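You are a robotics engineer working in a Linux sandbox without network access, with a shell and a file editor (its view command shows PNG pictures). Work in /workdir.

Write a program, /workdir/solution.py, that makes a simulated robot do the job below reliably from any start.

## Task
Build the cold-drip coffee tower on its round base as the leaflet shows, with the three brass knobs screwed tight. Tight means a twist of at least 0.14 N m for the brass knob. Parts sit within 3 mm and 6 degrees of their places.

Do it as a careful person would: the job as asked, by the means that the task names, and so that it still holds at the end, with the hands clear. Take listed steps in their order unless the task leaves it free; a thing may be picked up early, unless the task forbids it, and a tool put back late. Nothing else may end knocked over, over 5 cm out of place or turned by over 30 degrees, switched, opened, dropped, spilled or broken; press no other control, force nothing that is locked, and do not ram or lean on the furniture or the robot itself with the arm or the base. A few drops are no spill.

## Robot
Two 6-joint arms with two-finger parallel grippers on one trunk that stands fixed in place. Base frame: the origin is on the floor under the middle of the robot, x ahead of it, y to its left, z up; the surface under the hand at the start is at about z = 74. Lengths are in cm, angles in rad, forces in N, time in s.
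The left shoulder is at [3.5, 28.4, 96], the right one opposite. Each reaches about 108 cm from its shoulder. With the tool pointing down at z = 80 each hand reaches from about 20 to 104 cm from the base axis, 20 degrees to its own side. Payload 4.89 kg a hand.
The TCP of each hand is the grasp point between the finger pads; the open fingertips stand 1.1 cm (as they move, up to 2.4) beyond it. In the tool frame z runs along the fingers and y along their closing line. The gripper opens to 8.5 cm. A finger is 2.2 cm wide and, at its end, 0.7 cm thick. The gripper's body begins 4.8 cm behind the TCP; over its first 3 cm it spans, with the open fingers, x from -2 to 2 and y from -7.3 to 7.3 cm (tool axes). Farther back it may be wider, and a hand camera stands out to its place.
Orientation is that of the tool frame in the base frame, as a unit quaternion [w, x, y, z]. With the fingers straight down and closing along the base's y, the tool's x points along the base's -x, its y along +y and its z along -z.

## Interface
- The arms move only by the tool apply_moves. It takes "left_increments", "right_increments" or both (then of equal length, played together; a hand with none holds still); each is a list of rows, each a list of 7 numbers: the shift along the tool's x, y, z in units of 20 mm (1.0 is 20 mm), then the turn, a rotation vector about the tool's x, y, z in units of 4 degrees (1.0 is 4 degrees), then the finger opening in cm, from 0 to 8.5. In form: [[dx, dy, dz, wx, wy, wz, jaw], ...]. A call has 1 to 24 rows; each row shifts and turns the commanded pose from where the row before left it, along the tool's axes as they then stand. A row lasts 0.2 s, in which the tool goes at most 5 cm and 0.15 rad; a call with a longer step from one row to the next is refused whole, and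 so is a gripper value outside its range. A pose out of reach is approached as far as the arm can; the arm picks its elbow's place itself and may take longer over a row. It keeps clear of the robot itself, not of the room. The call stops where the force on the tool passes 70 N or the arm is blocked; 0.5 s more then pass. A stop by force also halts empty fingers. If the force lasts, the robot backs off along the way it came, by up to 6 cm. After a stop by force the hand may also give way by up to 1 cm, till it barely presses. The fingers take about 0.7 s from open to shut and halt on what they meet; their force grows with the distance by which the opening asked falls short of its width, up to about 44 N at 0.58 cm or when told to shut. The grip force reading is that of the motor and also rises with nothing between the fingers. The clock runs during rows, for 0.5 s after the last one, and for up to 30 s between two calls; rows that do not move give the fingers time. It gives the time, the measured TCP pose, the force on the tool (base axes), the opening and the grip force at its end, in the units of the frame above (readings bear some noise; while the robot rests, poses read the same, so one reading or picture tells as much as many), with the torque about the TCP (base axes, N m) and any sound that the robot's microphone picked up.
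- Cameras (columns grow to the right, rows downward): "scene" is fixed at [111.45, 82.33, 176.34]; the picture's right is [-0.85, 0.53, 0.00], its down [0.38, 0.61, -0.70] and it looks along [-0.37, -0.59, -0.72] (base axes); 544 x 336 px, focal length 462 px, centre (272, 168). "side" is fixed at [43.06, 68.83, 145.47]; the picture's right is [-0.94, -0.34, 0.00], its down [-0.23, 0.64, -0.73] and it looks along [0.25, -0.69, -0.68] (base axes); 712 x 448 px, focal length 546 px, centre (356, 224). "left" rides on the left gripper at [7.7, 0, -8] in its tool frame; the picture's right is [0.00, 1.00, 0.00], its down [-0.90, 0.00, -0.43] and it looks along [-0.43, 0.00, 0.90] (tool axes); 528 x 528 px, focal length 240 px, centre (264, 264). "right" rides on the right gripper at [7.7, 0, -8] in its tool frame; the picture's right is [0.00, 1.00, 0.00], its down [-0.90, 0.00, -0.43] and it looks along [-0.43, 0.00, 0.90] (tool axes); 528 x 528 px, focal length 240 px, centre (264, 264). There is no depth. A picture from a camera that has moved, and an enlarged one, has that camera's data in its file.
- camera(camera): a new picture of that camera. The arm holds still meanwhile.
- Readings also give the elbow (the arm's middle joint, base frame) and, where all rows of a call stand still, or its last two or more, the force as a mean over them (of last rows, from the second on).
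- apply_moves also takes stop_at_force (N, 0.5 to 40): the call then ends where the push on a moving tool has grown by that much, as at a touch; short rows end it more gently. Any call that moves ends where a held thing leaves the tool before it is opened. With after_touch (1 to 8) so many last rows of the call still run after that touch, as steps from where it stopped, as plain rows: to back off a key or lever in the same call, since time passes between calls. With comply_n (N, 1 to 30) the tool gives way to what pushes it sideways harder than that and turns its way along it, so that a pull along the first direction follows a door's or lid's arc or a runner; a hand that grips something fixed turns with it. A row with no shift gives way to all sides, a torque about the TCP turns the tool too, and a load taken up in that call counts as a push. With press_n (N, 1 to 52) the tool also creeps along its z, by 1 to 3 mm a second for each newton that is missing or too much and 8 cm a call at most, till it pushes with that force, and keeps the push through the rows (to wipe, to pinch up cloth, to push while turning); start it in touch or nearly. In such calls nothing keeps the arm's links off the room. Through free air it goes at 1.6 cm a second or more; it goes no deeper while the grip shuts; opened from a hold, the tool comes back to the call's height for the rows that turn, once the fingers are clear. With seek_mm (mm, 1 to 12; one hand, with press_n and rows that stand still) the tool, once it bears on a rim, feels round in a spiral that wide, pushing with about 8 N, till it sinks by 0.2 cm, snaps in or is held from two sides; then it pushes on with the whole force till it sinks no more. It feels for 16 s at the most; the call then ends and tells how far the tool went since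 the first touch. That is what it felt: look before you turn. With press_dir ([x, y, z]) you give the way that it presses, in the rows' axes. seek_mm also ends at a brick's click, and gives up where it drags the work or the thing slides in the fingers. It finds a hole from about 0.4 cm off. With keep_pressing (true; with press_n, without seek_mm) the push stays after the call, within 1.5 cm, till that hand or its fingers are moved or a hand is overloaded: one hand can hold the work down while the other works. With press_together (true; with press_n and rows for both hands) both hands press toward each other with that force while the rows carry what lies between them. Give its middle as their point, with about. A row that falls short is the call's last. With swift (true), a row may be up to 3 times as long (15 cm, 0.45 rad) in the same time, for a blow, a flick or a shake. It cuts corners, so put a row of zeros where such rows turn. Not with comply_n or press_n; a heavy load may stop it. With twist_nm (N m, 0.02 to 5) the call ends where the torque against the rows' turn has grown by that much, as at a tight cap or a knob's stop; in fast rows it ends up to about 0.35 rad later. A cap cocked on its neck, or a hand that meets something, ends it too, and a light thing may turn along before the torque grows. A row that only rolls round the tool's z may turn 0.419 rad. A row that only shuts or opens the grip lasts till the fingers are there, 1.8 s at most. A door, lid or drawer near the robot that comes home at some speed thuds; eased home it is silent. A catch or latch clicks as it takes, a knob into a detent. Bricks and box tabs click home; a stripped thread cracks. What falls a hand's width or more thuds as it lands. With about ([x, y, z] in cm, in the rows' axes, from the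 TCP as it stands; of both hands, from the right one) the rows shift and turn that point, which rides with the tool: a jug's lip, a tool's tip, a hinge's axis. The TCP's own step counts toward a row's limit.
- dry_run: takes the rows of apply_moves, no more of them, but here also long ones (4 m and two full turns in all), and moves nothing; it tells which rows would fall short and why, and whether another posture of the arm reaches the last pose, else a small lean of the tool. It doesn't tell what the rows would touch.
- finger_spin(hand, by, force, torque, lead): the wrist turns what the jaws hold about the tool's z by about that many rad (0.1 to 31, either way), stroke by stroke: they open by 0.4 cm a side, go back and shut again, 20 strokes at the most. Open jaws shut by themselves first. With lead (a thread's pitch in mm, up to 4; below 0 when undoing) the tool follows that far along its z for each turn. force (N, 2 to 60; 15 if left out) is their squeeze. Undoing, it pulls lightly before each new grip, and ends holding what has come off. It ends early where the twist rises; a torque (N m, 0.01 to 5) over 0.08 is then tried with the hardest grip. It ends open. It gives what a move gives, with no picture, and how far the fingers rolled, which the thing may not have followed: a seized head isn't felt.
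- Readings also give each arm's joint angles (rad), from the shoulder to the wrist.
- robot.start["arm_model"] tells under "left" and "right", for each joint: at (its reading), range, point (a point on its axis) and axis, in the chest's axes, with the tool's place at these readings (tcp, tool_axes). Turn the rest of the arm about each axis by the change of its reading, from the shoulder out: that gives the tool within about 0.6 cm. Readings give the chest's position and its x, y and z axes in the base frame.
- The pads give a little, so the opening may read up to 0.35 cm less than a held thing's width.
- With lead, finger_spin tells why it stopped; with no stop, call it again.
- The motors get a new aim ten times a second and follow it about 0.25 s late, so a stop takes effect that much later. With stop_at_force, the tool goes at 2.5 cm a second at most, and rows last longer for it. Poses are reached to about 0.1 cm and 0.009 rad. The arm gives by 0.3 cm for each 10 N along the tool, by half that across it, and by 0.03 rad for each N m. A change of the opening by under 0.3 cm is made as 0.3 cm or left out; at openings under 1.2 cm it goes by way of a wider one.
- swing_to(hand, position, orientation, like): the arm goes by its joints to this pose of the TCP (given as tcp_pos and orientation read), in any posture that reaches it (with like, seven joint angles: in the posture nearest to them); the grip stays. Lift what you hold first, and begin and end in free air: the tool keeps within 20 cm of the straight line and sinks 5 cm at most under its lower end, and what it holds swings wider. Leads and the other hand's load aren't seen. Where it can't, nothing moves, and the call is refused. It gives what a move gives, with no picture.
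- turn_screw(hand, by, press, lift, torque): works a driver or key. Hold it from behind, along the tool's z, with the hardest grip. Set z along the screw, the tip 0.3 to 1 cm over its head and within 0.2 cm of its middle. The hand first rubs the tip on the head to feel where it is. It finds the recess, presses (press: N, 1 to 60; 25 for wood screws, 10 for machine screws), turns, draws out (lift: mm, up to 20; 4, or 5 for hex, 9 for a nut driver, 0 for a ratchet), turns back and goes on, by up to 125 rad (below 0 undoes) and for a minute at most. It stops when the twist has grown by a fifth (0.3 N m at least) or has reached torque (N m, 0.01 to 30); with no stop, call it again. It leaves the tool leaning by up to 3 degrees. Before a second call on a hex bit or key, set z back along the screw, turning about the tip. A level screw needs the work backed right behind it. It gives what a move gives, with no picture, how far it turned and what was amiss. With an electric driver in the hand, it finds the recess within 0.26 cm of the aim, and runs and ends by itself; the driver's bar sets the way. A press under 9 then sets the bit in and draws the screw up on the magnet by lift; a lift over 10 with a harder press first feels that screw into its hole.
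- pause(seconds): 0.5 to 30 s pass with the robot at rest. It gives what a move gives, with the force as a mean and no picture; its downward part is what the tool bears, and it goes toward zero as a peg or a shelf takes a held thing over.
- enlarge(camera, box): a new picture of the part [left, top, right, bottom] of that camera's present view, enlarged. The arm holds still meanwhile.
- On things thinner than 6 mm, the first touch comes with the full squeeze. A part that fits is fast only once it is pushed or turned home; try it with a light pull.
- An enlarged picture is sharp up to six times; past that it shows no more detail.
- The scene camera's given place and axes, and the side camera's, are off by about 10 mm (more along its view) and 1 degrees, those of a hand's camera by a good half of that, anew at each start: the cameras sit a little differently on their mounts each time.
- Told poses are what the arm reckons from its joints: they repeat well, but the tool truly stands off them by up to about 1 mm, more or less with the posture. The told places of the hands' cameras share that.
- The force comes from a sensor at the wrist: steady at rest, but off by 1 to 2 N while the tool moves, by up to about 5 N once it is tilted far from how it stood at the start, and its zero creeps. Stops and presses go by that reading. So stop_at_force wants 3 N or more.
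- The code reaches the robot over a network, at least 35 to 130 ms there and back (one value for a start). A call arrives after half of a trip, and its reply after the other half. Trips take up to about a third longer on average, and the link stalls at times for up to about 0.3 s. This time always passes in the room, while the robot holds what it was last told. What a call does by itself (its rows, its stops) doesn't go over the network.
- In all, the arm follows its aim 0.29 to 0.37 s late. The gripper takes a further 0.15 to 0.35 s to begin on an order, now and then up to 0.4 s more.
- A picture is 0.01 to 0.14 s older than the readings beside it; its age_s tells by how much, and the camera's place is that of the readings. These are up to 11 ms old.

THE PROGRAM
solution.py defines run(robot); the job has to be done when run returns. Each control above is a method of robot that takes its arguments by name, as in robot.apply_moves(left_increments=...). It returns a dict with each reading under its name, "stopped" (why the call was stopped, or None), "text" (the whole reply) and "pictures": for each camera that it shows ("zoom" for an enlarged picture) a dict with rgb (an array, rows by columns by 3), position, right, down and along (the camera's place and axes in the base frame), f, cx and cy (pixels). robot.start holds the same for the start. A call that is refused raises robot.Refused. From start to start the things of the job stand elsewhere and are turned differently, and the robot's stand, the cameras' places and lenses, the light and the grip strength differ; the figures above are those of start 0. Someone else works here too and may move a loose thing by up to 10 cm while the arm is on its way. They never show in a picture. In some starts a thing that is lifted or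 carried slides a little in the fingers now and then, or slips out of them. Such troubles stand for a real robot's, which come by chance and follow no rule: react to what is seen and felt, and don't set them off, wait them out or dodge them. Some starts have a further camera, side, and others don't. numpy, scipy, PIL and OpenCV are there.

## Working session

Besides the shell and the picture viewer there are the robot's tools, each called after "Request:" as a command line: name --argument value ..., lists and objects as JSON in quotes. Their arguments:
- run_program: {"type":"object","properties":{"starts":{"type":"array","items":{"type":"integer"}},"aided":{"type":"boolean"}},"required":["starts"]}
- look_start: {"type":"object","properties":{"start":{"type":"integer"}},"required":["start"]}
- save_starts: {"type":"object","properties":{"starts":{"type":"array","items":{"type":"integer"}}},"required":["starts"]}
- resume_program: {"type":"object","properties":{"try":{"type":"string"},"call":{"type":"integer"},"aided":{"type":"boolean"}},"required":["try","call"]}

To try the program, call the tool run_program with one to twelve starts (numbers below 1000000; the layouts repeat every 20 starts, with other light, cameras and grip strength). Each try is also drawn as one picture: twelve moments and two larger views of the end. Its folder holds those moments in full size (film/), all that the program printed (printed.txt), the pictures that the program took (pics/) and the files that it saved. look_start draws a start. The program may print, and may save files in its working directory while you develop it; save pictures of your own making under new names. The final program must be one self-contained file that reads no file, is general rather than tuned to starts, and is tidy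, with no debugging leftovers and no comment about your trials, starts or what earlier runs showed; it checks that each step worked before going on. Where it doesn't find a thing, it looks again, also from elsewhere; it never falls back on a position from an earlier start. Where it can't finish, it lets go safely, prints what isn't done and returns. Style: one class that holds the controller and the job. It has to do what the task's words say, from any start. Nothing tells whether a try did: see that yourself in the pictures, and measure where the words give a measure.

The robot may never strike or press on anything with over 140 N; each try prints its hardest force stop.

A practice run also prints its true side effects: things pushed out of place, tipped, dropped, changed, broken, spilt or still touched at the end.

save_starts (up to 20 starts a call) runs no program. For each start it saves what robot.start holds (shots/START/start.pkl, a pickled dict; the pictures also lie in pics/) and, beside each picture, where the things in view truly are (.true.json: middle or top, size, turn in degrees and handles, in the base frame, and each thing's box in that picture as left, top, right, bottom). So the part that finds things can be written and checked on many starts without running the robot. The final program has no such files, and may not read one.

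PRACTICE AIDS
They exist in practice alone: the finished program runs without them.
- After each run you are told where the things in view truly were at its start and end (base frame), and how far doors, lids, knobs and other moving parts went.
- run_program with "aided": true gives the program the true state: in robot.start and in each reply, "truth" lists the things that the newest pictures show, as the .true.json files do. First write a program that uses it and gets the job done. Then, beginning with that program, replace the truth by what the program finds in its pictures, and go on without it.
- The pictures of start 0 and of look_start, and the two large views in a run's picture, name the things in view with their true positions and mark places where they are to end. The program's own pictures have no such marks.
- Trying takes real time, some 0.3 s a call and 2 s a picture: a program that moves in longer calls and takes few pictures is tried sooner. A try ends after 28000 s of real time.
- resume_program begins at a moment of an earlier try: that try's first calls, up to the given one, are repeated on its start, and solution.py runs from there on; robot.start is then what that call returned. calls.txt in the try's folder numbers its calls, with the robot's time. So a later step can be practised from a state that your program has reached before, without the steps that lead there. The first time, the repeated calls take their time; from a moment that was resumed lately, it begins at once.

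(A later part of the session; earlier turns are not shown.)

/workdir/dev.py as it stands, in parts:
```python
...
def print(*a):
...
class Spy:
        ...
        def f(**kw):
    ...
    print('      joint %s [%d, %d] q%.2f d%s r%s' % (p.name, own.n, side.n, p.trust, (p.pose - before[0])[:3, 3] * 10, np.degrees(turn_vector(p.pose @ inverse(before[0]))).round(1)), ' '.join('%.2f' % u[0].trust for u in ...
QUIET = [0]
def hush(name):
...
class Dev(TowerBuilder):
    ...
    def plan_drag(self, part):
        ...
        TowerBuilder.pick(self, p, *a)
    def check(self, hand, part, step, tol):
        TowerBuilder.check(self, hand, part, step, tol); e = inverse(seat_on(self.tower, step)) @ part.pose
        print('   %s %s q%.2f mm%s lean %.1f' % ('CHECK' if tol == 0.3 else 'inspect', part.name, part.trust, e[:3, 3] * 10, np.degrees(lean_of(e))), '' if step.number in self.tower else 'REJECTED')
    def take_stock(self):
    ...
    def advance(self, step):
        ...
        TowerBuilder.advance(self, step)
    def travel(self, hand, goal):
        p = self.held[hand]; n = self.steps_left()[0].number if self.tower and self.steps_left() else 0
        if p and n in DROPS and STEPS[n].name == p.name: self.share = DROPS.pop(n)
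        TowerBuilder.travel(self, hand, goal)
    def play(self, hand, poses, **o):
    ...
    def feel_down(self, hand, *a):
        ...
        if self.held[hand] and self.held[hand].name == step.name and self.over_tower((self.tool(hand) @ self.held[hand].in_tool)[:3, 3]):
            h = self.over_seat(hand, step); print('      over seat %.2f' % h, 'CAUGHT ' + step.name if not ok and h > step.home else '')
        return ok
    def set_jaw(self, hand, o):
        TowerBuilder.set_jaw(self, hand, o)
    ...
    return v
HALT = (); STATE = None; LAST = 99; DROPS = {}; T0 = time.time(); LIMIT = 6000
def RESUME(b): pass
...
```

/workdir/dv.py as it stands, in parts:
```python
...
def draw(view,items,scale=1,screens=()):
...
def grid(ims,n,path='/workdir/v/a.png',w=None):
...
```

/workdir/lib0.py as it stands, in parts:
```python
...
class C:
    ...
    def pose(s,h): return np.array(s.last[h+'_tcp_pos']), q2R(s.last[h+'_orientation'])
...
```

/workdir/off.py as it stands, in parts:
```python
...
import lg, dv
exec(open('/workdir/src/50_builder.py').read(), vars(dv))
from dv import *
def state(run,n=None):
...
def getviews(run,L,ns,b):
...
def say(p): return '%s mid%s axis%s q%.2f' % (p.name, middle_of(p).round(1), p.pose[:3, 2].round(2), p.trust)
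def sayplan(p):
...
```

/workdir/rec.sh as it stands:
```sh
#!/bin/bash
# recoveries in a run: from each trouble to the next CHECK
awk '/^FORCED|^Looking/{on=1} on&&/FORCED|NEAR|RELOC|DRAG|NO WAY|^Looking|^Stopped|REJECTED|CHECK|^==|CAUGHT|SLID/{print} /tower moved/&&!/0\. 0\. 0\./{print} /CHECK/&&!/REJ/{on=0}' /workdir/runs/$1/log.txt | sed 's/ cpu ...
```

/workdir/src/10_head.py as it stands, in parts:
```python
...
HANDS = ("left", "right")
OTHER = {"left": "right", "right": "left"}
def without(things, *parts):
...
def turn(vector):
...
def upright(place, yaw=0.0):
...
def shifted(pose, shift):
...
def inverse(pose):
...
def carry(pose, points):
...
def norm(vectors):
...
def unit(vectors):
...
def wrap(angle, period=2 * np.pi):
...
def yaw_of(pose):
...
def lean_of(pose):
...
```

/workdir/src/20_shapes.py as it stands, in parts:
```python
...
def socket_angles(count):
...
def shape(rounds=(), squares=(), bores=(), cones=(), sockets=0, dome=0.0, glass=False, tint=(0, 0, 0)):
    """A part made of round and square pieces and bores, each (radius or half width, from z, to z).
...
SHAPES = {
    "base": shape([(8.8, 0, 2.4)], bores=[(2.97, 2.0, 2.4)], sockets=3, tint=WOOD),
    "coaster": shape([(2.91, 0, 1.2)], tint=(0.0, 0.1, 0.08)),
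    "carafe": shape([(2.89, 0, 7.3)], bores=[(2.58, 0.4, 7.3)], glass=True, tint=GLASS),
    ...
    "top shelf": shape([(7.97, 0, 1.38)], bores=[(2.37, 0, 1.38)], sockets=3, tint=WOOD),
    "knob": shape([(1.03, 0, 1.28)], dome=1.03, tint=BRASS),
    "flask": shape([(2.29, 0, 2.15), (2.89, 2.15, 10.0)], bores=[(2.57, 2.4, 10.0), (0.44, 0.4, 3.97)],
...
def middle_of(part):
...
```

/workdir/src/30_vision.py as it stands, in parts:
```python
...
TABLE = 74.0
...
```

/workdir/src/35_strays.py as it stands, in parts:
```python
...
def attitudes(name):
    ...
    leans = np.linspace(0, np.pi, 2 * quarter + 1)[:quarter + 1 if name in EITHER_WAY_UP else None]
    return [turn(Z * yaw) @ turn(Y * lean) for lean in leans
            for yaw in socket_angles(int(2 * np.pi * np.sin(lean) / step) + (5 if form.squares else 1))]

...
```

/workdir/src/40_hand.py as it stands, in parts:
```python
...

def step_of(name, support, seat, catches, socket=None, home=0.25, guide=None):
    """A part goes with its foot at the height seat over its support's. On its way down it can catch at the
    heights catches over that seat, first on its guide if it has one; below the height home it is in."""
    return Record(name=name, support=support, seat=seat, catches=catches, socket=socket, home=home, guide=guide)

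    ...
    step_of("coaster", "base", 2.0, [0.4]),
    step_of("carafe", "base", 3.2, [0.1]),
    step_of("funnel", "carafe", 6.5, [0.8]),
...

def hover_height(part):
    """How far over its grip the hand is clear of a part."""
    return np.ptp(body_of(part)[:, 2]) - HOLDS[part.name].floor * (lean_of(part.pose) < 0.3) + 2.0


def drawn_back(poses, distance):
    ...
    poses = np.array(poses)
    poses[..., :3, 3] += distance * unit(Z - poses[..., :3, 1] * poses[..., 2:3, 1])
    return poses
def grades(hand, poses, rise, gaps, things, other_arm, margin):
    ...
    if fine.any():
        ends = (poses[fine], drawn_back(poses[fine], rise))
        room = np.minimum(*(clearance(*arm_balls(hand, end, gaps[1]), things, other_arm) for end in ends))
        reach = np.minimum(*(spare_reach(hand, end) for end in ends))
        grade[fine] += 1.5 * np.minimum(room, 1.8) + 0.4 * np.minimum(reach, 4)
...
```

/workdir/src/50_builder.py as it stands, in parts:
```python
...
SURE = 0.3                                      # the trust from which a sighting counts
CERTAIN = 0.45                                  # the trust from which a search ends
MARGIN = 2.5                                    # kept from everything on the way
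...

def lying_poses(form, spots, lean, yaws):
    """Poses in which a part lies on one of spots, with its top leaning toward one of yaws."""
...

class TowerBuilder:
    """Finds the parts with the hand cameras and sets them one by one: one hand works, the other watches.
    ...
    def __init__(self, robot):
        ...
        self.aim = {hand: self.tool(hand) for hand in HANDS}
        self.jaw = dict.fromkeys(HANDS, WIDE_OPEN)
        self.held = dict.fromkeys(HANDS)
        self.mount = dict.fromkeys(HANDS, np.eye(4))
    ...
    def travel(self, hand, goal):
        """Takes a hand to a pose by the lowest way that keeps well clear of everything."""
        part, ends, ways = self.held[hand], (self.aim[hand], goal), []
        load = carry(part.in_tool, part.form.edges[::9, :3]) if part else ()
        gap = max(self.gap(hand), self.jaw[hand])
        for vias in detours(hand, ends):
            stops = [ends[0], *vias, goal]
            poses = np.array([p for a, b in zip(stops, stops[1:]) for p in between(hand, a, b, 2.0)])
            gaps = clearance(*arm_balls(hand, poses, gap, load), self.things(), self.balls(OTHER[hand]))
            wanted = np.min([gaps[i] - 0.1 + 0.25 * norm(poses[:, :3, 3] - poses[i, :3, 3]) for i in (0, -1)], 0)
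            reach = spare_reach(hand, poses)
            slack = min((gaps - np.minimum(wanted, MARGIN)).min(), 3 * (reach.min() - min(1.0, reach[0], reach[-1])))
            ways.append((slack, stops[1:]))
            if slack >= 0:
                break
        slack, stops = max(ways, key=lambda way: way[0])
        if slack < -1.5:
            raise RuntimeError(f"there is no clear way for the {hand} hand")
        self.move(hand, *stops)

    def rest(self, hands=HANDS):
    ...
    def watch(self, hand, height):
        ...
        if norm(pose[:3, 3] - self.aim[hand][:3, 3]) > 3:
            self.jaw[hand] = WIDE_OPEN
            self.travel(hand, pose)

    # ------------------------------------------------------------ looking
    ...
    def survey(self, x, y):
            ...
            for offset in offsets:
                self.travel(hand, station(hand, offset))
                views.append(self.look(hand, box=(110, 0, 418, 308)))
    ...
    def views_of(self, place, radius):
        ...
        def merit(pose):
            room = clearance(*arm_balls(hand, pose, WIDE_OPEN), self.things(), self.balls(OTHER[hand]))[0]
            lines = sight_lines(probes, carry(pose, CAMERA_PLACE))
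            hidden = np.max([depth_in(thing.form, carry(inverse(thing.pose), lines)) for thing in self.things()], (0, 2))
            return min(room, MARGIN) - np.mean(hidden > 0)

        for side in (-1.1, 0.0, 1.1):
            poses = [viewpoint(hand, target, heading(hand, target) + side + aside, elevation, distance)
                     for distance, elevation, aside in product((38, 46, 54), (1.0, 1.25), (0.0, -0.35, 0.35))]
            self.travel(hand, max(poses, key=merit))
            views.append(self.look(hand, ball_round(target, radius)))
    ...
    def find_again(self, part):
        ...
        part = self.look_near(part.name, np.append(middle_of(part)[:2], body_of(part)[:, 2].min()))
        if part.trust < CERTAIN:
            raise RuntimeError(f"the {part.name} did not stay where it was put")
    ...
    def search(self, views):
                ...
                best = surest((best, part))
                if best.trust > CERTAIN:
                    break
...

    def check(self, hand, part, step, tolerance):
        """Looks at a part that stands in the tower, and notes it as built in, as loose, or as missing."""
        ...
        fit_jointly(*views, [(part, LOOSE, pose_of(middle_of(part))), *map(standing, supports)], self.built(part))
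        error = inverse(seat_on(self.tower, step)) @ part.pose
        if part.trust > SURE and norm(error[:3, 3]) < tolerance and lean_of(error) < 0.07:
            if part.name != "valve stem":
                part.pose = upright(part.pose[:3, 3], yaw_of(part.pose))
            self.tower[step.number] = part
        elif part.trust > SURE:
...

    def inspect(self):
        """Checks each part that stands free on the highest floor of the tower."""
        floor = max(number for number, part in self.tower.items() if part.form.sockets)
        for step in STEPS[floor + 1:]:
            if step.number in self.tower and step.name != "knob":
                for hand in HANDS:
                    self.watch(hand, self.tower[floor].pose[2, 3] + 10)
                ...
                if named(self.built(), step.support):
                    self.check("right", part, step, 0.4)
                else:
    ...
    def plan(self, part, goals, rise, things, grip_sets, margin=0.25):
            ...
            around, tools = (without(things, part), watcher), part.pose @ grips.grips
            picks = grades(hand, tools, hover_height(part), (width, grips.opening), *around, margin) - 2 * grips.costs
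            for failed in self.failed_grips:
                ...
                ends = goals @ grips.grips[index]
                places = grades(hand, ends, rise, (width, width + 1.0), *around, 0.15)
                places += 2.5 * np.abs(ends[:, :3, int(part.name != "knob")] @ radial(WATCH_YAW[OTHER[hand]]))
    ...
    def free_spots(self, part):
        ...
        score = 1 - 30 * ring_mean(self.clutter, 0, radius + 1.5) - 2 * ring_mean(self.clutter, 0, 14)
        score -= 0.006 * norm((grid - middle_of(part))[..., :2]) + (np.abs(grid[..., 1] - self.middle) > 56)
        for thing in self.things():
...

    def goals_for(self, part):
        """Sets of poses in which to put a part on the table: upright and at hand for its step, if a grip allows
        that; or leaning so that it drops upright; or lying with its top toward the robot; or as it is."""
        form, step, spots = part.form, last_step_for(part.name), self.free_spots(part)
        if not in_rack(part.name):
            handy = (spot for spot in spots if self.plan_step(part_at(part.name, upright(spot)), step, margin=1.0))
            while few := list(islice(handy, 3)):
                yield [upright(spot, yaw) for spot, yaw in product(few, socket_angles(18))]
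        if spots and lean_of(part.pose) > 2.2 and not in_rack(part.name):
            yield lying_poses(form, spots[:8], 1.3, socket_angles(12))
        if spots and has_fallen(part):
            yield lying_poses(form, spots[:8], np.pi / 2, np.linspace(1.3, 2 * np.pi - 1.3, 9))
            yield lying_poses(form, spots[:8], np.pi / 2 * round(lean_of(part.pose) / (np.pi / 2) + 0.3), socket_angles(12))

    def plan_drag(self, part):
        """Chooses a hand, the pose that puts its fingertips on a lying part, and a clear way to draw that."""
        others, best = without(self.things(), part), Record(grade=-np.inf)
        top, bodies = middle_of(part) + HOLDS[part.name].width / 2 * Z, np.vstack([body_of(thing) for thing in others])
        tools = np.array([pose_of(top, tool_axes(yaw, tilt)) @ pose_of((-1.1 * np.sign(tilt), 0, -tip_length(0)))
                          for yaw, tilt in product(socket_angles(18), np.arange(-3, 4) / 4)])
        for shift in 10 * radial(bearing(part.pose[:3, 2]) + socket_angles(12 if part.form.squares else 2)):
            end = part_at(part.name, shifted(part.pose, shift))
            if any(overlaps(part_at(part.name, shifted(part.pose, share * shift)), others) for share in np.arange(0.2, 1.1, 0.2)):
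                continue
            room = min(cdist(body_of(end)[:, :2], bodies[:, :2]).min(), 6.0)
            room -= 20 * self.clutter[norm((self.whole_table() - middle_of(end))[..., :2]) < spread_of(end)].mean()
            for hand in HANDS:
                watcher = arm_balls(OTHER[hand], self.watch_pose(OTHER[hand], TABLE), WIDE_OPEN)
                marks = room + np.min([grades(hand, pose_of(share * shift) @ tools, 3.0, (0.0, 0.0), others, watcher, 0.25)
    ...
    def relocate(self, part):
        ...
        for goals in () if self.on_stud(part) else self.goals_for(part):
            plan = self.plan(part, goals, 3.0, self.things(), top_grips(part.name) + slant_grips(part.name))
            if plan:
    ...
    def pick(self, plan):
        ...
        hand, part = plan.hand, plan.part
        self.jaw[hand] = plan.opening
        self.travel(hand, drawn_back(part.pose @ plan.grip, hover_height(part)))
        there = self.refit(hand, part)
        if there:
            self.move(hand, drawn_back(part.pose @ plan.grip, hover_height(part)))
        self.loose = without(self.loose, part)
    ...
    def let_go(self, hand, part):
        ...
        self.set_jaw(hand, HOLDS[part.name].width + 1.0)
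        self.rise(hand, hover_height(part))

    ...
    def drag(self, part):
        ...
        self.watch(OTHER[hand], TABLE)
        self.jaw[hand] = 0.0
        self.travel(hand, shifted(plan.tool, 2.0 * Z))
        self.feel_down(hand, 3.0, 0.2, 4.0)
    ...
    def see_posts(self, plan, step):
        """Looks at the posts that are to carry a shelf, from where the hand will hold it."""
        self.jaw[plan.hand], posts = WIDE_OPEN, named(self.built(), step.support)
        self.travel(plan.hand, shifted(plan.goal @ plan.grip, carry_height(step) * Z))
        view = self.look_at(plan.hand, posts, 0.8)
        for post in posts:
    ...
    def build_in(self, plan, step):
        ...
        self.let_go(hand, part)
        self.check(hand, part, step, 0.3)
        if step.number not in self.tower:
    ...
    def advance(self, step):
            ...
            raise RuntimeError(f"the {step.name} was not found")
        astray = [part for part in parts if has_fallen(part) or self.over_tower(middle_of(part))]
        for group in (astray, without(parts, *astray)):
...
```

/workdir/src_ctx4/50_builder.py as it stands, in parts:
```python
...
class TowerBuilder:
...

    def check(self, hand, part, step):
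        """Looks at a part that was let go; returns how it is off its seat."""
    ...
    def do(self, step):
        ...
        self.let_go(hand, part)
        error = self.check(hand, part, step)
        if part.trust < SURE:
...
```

```bash
cd /workdir && python3 - <<'E'
def sub(p,pairs):
    s=open(p).read()
    for a,b in pairs:
        assert a in s,a
        s=s.replace(a,b)
    open(p,'w').write(s)
open('ed.py','w').write('''def sub(p,pairs):
    s=open(p).read()
    for a,b in pairs:
        assert a in s,a
        s=s.replace(a,b)
    open(p,'w').write(s)
''')
sub('src/20_shapes.py',[('shape([(1.03, 0, 1.28)], dome','shape([(1.03, 0, 1.28), (0.31, 0, 0.5)], dome')])
sub('src/35_strays.py',[('''    return [turn(Z * yaw) @ turn(Y * lean) for lean in leans
''','''    return [turn(Z * yaw) @ turn(Y * lean) for lean in ((0, np.pi / 2) if form.dome else leans)
''')])
sub('src/40_hand.py',[('''def hover_height(part):
    """How far over its grip the hand is clear of a part."""
    return np.ptp(body_of(part)[:, 2]) - HOLDS[part.name].floor * (lean_of(part.pose) < 0.3) + 2.0
''','''def hover_height(part, tools):
    """How far over tool poses that grip a part the fingertips are clear of it."""
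    tips = tools[..., 2, 3] + tip_length(HOLDS[part.name].width) * tools[..., 2, 2] - 1.1 * np.abs(tools[..., 2, 0])
    return body_of(part)[:, 2].max() + 2.0 - tips
'''),('poses[..., :3, 3] += distance * unit(','poses[..., :3, 3] += np.expand_dims(distance, -1) * unit('),
('ends = (poses[fine], drawn_back(poses[fine], rise))','ends = [drawn_back(poses, share * rise)[fine] for share in (0, 0.5, 1)]'),
('room = np.minimum(*(clearance(*arm_balls(hand, end, gaps[1]), things, other_arm) for end in ends))','room = np.min([clearance(*arm_balls(hand, end, gaps[1]), things, other_arm) for end in ends], 0)'),
('reach = np.minimum(*(spare_reach(hand, end) for end in ends))','reach = np.min([spare_reach(hand, end) for end in ends], 0)')])
sub('src/50_builder.py',[
('''        """Takes a hand to a pose by the lowest way that keeps well clear of everything."""
        part, ends, ways = self.held[hand], (self.aim[hand], goal), []
        load = carry(part.in_tool, part.form.edges[::9, :3]) if part else ()
        gap = max(self.gap(hand), self.jaw[hand])
''','''        """Takes a hand to a pose, and its fingers to an opening: on the way, unless they start in a tight spot."""
        jaw = self.jaw[hand] if jaw is None else jaw
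        if self.room(hand, self.aim[hand], jaw)[0] > 0.8:
            self.jaw[hand] = jaw
        self.move(hand, *self.way_to(hand, goal))
        if self.jaw[hand] != jaw:
            self.set_jaw(hand, jaw)

    def room(self, hand, poses, gap):
        """How far an arm and what it holds would be from everything else, for each of poses."""
        part = self.held[hand]
        load = carry(part.in_tool, part.form.edges[::9, :3]) if part else ()
        return clearance(*arm_balls(hand, poses, gap, load), self.things(), self.balls(OTHER[hand]))

    def way_to(self, hand, goal):
        """The stops on the lowest way to a pose that keeps well clear of everything."""
        ends, ways = (self.aim[hand], goal), []
'''),
('def travel(self, hand, goal):','def travel(self, hand, goal, jaw=None):'),
('gaps = clearance(*arm_balls(hand, poses, gap, load), self.things(), self.balls(OTHER[hand]))\n            wanted','gaps = self.room(hand, poses, max(self.gap(hand), self.jaw[hand]))\n            wanted'),
('ways.append((slack, stops[1:]))','ways.append((gaps.min() > min(0.2, wanted.min() - 0.2) and slack > -3, slack, stops[1:]))'),
('''        slack, stops = max(ways, key=lambda way: way[0])
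        if slack < -1.5:
            raise RuntimeError(f"there is no clear way for the {hand} hand")
        self.move(hand, *stops)
''','''        passable, _, stops = max(ways, key=lambda way: way[:2])
        if not passable:
            raise RuntimeError(f"there is no clear way for the {hand} hand")
        return stops
'''),
('''            self.jaw[hand] = WIDE_OPEN
            self.travel(hand, pose)
''','''            self.travel(hand, pose, WIDE_OPEN)
'''),
('''        self.jaw = dict.fromkeys(HANDS, WIDE_OPEN)
        self.travel("left", station("left", 38))''','''        self.travel("left", station("left", 38), WIDE_OPEN)'''),
('self.travel(hand, station(hand, offset))','self.travel(hand, station(hand, offset), WIDE_OPEN)'),
('''        self.jaw[hand] = WIDE_OPEN
        probes =''','''        facing = heading(hand, target) + 0.8 * np.clip((place[1] - self.middle) / 55, -1, 1) ** 3
        probes ='''),
('''            room = clearance(*arm_balls(hand, pose, WIDE_OPEN), self.things(), self.balls(OTHER[hand]))[0]
''',''),('return min(room, MARGIN) - np.mean','return min(self.room(hand, pose, WIDE_OPEN)[0], MARGIN) - np.mean'),
('heading(hand, target) + side + aside','facing + side + aside'),
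('self.travel(hand, max(poses, key=merit))','self.travel(hand, max(poses, key=merit), WIDE_OPEN)'),
('self.middle) > 56)','self.middle) > 50)'),
('''        self.jaw[hand] = plan.opening
        self.travel(hand, drawn_back(part.pose @ plan.grip, hover_height(part)))
''','''        hover = hover_height(part, part.pose @ plan.grip)
        self.travel(hand, drawn_back(part.pose @ plan.grip, hover), plan.opening)
'''),
('self.move(hand, drawn_back(part.pose @ plan.grip, hover_height(part)))','self.move(hand, drawn_back(part.pose @ plan.grip, hover))'),
('self.rise(hand, hover_height(part))','self.rise(hand, hover_height(part, self.aim[hand]))'),
('grades(hand, tools, hover_height(part), (width, grips.opening), *around, margin) - 2 * grips.costs','grades(hand, tools, hover_height(part, tools), (width, grips.opening), *around, margin)\n            picks -= 2 * grips.costs'),
('''                places = grades(hand, ends, rise, (''','''                hover = hover_height(part_at(part.name, goals[0]), ends[0])
                places = grades(hand, ends, rise if hover < 7 else hover, ('''),
('''        self.jaw[hand] = 0.0
        self.travel(hand, shifted(plan.tool, 2.0 * Z))''','''        self.travel(hand, shifted(plan.tool, 2.0 * Z), 0.0)'''),
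('''        self.jaw[plan.hand], posts = WIDE_OPEN, named(self.built(), step.support)
        self.travel(plan.hand, shifted(plan.goal @ plan.grip, carry_height(step) * Z))
''','''        posts = named(self.built(), step.support)
        self.travel(plan.hand, shifted(plan.goal @ plan.grip, carry_height(step) * Z), WIDE_OPEN)
'''),
('def check(self, hand, part, step, tolerance):','def check(self, hand, part, step):'),
('''        error = inverse(seat_on(self.tower, step)) @ part.pose
        if part.trust > SURE and norm(error[:3, 3]) < tolerance and lean_of(error) < 0.07:
            if part.name != "valve stem":
                part.pose = upright(part.pose[:3, 3], yaw_of(part.pose))
''','''        seat = seat_on(self.tower, step)
        error = inverse(seat) @ part.pose
        if part.trust > SURE and norm(error[:2, 3]) < step.play and abs(error[2, 3]) < 0.28 and lean_of(error) < 0.07:
            if part.name != "valve stem":
                yaw = yaw_of(seat) + wrap(yaw_of(error), 2 * np.pi / max(symmetry(part.form), 1))
                part.pose = upright(part.pose[:3, 3], yaw)
'''),
('self.check("right", part, step, 0.4)','self.check("right", part, step)'),('self.check(hand, part, step, 0.3)','self.check(hand, part, step)'),
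('if best.trust > CERTAIN:','if best.trust > CERTAIN - 0.13 * best.form.glass:'),
('CERTAIN = 0.45 ','CERTAIN = 0.55 '),('if part.trust < CERTAIN:','if part.trust < SURE + 0.1:'),
('''        astray = [part for part in parts''','''        if SHAPES[step.name].sockets:
            self.inspect()
            if self.steps_left()[0] is not step:
                raise RuntimeError(f"the {self.steps_left()[0].name} has left its place")
        astray = [part for part in parts'''),
])
sub('src/40_hand.py',[('home=0.25, guide=None):','home=0.25, guide=None, play=0.45):'),
('''first on its guide if it has one; below the height home it is in."""
    return Record(name=name, support=support, seat=seat, catches=catches, socket=socket, home=home, guide=guide)''',
'''first on its guide if it has one. It is in when it is below the height home
    and no further aside than play."""
    return Record(name=name, support=support, seat=seat, catches=catches, socket=socket, home=home, guide=guide,
                  play=play)'''),
('step_of("carafe", "base", 3.2, [0.1])','step_of("carafe", "base", 3.2, [0.1], play=0.2)')])
sub('dev.py',[('def check(self, hand, part, step, tol):\n        TowerBuilder.check(self, hand, part, step, tol);','''def inspect(self):
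        INSP[0] = 1
        try: TowerBuilder.inspect(self)
        finally: INSP[0] = 0
    def check(self, hand, part, step):
        CATCH[0] *= INSP[0]; TowerBuilder.check(self, hand, part, step);'''),("'CHECK' if tol == 0.3 else 'inspect'","'inspect' if INSP[0] else 'CHECK'"),('QUIET = [0]','QUIET = [0]; INSP = [0]; CATCH = [0]'),
('def travel(self, hand, goal):','def travel(self, hand, goal, *a):'),('TowerBuilder.travel(self, hand, goal)','TowerBuilder.travel(self, hand, goal, *a)'),
("if not ok and h > step.home else '')","if not ok and h > step.home else '')\n            CATCH[0] += not ok and h > step.home\n            if CATCH[0] > 16: raise SystemError('too many catches')"),('LIMIT = 6000','LIMIT = 4500')])
E
cat > s5.py <<'E'
from off import *
run='023_start302'; b,L=state(run,98); b.loose=b.loose[:-1]
N=getviews(run,L,[94,96,98],b); t=time.time()
p=stray_near(N,'knob',np.array([81.2,61.9,74]),b.things()); print(say(p),time.time()-t)
grid([draw(v,[(p.form,p.pose)],2)[::-1,::-1][330:730,330:730] for v in N],3)
b.loose.append(p)
for goals in b.goals_for(p):
    t=time.time(); pl=b.plan(p,goals,3.0,b.things(),top_grips(p.name)+slant_grips(p.name)); print(' reloc',len(goals),sayplan(pl),'%.1fs'%(time.time()-t))
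    if pl: break
for s in range(301,307):
    run='023_start%d'%s; L,S=load(run); b,L=state(run,sorted(S)[0]); t=time.time()
    print(s,[(st.name) for st in STEPS[1:] if not any(b.plan_step(p,st) for p in named(b.loose,st.name))],time.time()-t)
E
python3 s5.py
```

```text
knob mid[81.5 62.  75. ] axis[0.86 0.51 0.  ] q0.80 1.7467021942138672
 reloc 54 None 0.5s
 reloc 54 None 0.2s
 reloc 54 None 0.2s
 reloc 54 None 0.2s
 reloc 54 None 0.2s
 reloc 1296 knob left grade 8.6 grip z1.1 tilt 75 pick [81.4 61.9 76.7] lean [ 0. 15.] yaw 31 goal [52.9 57.5 75. ] axis [0.3 1.  0. ] lean [-0. 15.] yaw 74 0.1s
301 [] 0.4861874580383301
302 [] 0.591433048248291
303 [] 0.6491200923919678
304 [] 0.9463357925415039
305 [] 0.43748044967651367
306 [] 0.9695162773132324
```

View /workdir/v/a.png

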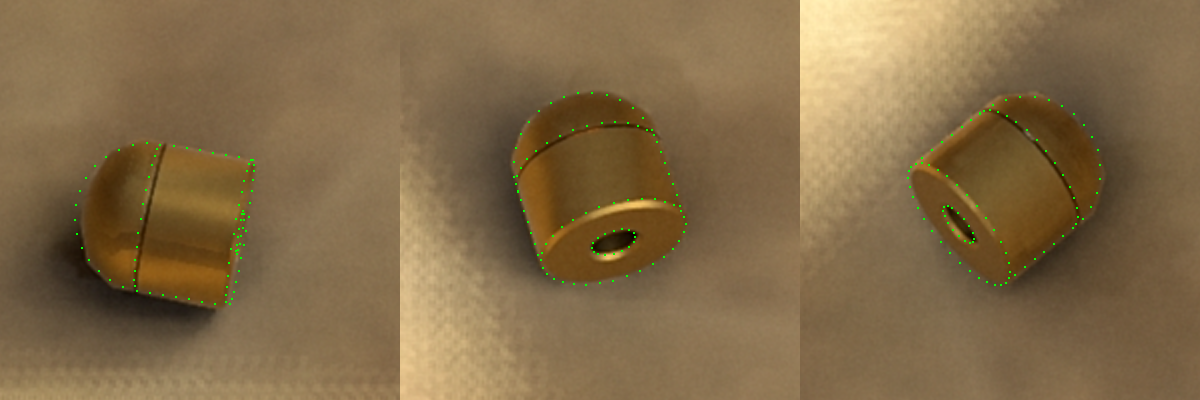

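```bash
cd /workdir && cat > mc.py <<'E'
from off import *
import sys,copy
class Done(Exception): pass
class Sim(TowerBuilder):
    def watch(s,*a): pass
    def inspect(s): pass
    def pick(s,plan): s.p=plan; s.loose=without(s.loose,plan.part)
    def lift(s,h): pass
    def set_down(s,h,goal):
        p=s.p.part; l=lean_of(goal); s.log.append('%s%.0f(%.0f)'%('' if p.name==s.name else p.name,np.degrees(l),s.p.grade))
        p.pose=upright([*goal[:2,3],TABLE]) if 1.2<l<1.4 else goal; s.loose.append(p)
    def drag(s,part):
        plan=has_fallen(part) and s.plan_drag(part)
        if plan: part.pose=shifted(part.pose,plan.shift); s.log.append('drag')
        return bool(plan)
    def build_in(s,plan,step): s.log.append('IN(%.0f)'%plan.grade + ('' if plan.part is s.mine else 'other')); raise Done
runs=['023_start304','023_start306','018_start298','018_start299']
ST={}
for run in runs:
    L,S=load(run)
    for n in S:
        d=pickle.loads(S[n]); ST.setdefault(len(d['tower']),{})[run]=n
import functools; load=functools.cache(load); import off; off.load=load
def trial(k,rng):
    run=rng.choice(list(ST[k])); b,_=state(run,ST[k][run]); b.__class__=Sim; b.log=[]; st=STEPS[k]; b.name=st.name
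    ps=named(b.loose,st.name)
    if not ps: return
    p=b.mine=ps[0]; b.loose=without(b.loose,p); f=p.form; base=b.tower[0].pose[:3,3]; o=middle_of(p)
    for _ in range(200):
        place=base+(o-base)*rng.random()+rng.normal(size=3)*6; place[2]=TABLE
        lean=np.pi if f.height<2 else np.pi/2-0.1*(st.name=='basket')
        p.pose=resting(f,turn(Z*rng.random()*6.283)@turn(Y*lean),place)
        G=b.whole_table()
        if cdist(body_of(p),np.vstack([body_of(t) for t in b.things()])).min()>0.3 and not overlaps(p,b.things()) and b.clutter[norm((G-place)[...,:2])<3].mean()<.2: break
    b.loose.append(p); first=say(p); t=time.time()
    try:
        for _ in range(8): b.advance(st)
        b.log.append('LOOP')
    except Done: pass
    except RuntimeError: b.log.append('FAIL')
    return ' '.join(b.log)+(' <%s %d %s base%s>'%(run,ST[k][run],first[len(st.name):-6],base[:2].round()) if b.log[-1][:2]!='IN' else '')+(' %.0fs'%(time.time()-t) if time.time()-t>20 else '')
if __name__=='__main__':
    for k in map(int,sys.argv[2:]):
        rng=np.random.default_rng(k); print(STEPS[k].name,':',' | '.join(filter(None,(trial(k,rng) for _ in range(int(sys.argv[1]))))),flush=True)
E
(timeout 560 python3 mc.py 12 2 3 6 8 9 10 > /tmp/m1.txt 2>&1 & timeout 560 python3 mc.py 12 13 17 18 19 20 > /tmp/m2.txt 2>&1; wait); cat /tmp/m1.txt /tmp/m2.txt
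```

```text
carafe : 0(8) IN(17) | 0(8) IN(17) | 0(8) IN(17) | 0(7) IN(17) | 0(8) IN(17) | 0(10) IN(17) | 0(7) IN(17) | 0(8) IN(17) | 0(8) IN(17) | 0(7) IN(17) | 0(8) IN(17) | 0(5) IN(17)
funnel : 74(4) IN(16) | 74(5) IN(16) | 74(4) IN(16) | 90(5) 0(8) IN(16) | 74(5) IN(16) | 74(5) IN(16) | 74(5) IN(16) | 74(5) IN(16) | 74(4) IN(16) | 74(5) IN(16) | 74(5) IN(16) | 74(5) IN(16)
long post : 90(8) IN(4) | drag 90(8) IN(6) | IN(5) | IN(4) | IN(7) | IN(5) | IN(4) | IN(6) | IN(5) | 90(8) IN(6) | IN(5) | IN(6)
brew cylinder : 0(8) IN(17) | 0(9) IN(17) | 90(8) 0(8) IN(17) | 0(7) IN(17) | 90(9) 0(8) IN(17) | 0(8) IN(17) | 0(7) IN(17) | 0(8) IN(17) | 0(8) IN(17) | 0(10) IN(17) | 90(8) 0(11) IN(17) | 0(9) IN(17)
basket : 0(11) IN(17) | 0(8) IN(17) | 0(7) IN(17) | 0(10) IN(15) | 0(11) IN(17) | 0(7) IN(17) | 0(7) IN(15) | drag 90(8) 0(10) IN(17) | 0(7) IN(17) | 0(7) IN(17) | 90(7) 0(8) IN(17) | 0(11) IN(17)
shower disk : 74(1) IN(17) | 74(2) IN(17) | 74(2) IN(16) | 74(1) IN(15) | 74(3) IN(17) | 74(2) IN(17) | 74(2) IN(15) | 74(3) IN(17) | 74(3) IN(17) | 74(1) IN(16) | 74(2) IN(17) | 74(2) IN(16)
short post : IN(6) | IN(5) | 90(3) 90(8) IN(7) | IN(7) | 90(8) IN(5) | IN(7) | IN(7) | 90(8) IN(6) | 90(8) 90(9) 90(9) 90(9) 90(8) 90(8) 90(8) 90(8) LOOP <023_start304 490  mid[59.  24.5 75. ] axis[-0.66 -0.75  0.  ] base[72. 17.]> | 90(8) IN(7) | 90(8) IN(7) | 90(9) IN(5)
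knob : 0(1) IN(14) | 0(1) IN(16) | 0(1) IN(14) | 90(9) 90(8) 90(8) 90(8) 90(8) 90(8) 90(8) 90(8) LOOP <023_start306 461  mid[ 82.4 -33.4  75. ] axis[ 1.   -0.06  0.  ] base[ 68. -17.]> | drag 90(7) 90(8) 0(3) IN(16) | 90(8) 90(8) 0(3) IN(14) | 0(3) IN(16) | 0(3) IN(16) | drag 90(8) 90(8) 90(8) 90(8) 90(8) 90(8) 90(8) LOOP <023_start304 685  mid[83.7 21.2 75. ] axis[1.   0.07 0.  ] base[72. 17.]> | 90(7) 90(8) 0(3) IN(14) | 90(8) 0(3) IN(16) | 90(8) 90(8) 90(8) 90(8) 90(8) 90(8) 90(8) 90(8) LOOP <023_start306 461  mid[ 74.8 -32.4  75. ] axis[0.56 0.83 0.  ] base[ 68. -17.]>
flask : 0(8) IN(17) | 0(8) IN(17) | 0(7) IN(17) | 0(11) IN(17) | 0(6) IN(16) | 90(8) 0(9) IN(17) | 0(8) IN(17) | 0(8) IN(17) | 90(8) 0(7) IN(16) | 0(11) IN(17) | 0(11) IN(17) | 0(8) IN(17)
valve stem : IN(5) | IN(3) | drag IN(3) | drag IN(3) | 90(8) 90(8) IN(5) | 90(8) IN(5) | IN(5) | IN(4) | IN(6) | 90(7) IN(6) | drag 90(7) 90(8) IN(5) | 90(5) IN(5)
flask lid : 74(5) IN(16) | 74(5) IN(16) | 74(5) IN(16) | 74(5) IN(16) | 74(6) IN(15) | 74(5) IN(16) | 74(5) IN(12) | 74(6) IN(15) | 74(5) IN(12) | 74(5) IN(16) | 74(5) IN(16) | 74(6) IN(16)
```

```bash
cd /workdir && python3 - <<'E'
from ed import sub
p='src/50_builder.py'; s=open(p).read()
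a=s.index('    def goals_for('); b=s.index('    def plan_drag(')
s=s[:a]+'''    def goals_for(self, part):
        """Sets of poses in which to put a part on the table: upright and at hand for its step, if a grip allows
        that; or leaning so that it drops upright; or lying so that the next grip can right it; or as it is."""
        name, form, spots = part.name, part.form, self.free_spots(part)

        def uprights(places):
            return [upright(place + 0.3 * Z, yaw) for place, yaw in product(places, socket_angles(18))]

        def can_be_righted(pose):
            if in_rack(name):
                return self.plan_step(part_at(name, pose), named(self.steps_left(), name)[0], 0.7)
            return self.plan(part_at(name, pose), uprights(spots), 3.0, self.things(), slant_grips(name), 0.7)

        def lying(lean, suits=lambda pose: True):
            poses = (resting(form, turn(Z * yaw) @ turn(Y * lean), spot) for spot in spots[:6] for yaw in socket_angles(12))
            return [way for pose in poses if suits(pose) for way in ways_round(form, pose)]

        if not in_rack(name):
            handy = (spot for spot in spots if self.plan_step(part_at(name, upright(spot)), last_step_for(name), 1.0))
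            while few := list(islice(handy, 3)):
                yield uprights(few)
            if lean_of(part.pose) > 2.2:
                yield lying(1.3)
        if has_fallen(part):
            yield lying(np.pi / 2, can_be_righted)
            yield lying(np.pi if lean_of(part.pose) > 2.2 else np.pi / 2)

'''+s[b:]
a=s.index('def lying_poses('); b=s.index('class TowerBuilder')
s=s[:a]+s[b:]
open(p,'w').write(s)
sub(p,[('plan = self.plan(part, goals, 3.0, self.things(), top_grips','plan = goals and self.plan(part, goals, 3.0, self.things(), top_grips')])
E
(timeout 560 python3 mc.py 12 17 15 12 > /tmp/m1.txt 2>&1 & timeout 560 python3 mc.py 12 13 11 19 > /tmp/m2.txt 2>&1; wait); cat /tmp/m1.txt /tmp/m2.txt
```

```text
knob : 0(5) IN(14) | 0(4) IN(16) | 0(5) IN(14) | 90(9) 0(6) IN(16) 34s | drag 90(7) 0(5) IN(16) 55s | 90(8) 0(5) IN(14) 34s | 0(5) IN(16) | 0(5) IN(16) | drag 90(7) 0(5) IN(16) 67s | 90(7) 0(6) IN(14) 36s | 90(8) 0(6) IN(16) 36s | 90(8) 0(6) IN(16) 37s
knob : 90(8) 0(5) IN(16) 29s | 90(8) 0(5) IN(16) 33s | 90(6) 0(5) IN(16) 36s | 0(5) IN(16) | 90(7) 0(5) IN(16) 30s | 90(8) 0(5) IN(16) 33s | 0(5) IN(16) | 0(5) IN(16) | 0(4) IN(16) | 90(8) 0(5) IN(16) 31s | 0(6) IN(16) | 0(0) IN(15)
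short post : IN(6) | IN(5) | 90(4) IN(8) 27s | IN(7) | 90(8) IN(5) 26s | IN(7) | IN(7) | 90(8) IN(6) 22s | 90(8) IN(7) 36s | 90(8) IN(7) 25s | 90(8) IN(7) 24s | 90(7) IN(6) 27s
short post : 90(8) IN(8) 27s | 90(8) IN(7) 28s | 90(8) IN(8) 23s | IN(6) | IN(6) | IN(8) | IN(5) | IN(6) | IN(0) | 90(8) IN(7) 30s | 90(8) IN(8) 21s | IN(4)
valve stem : IN(5) | IN(3) | drag IN(3) | drag IN(3) | 90(9) IN(6) | 90(8) IN(5) | IN(5) | IN(4) | IN(6) | 90(8) IN(5) | drag 90(8) IN(6) 34s | 90(5) IN(4)
```

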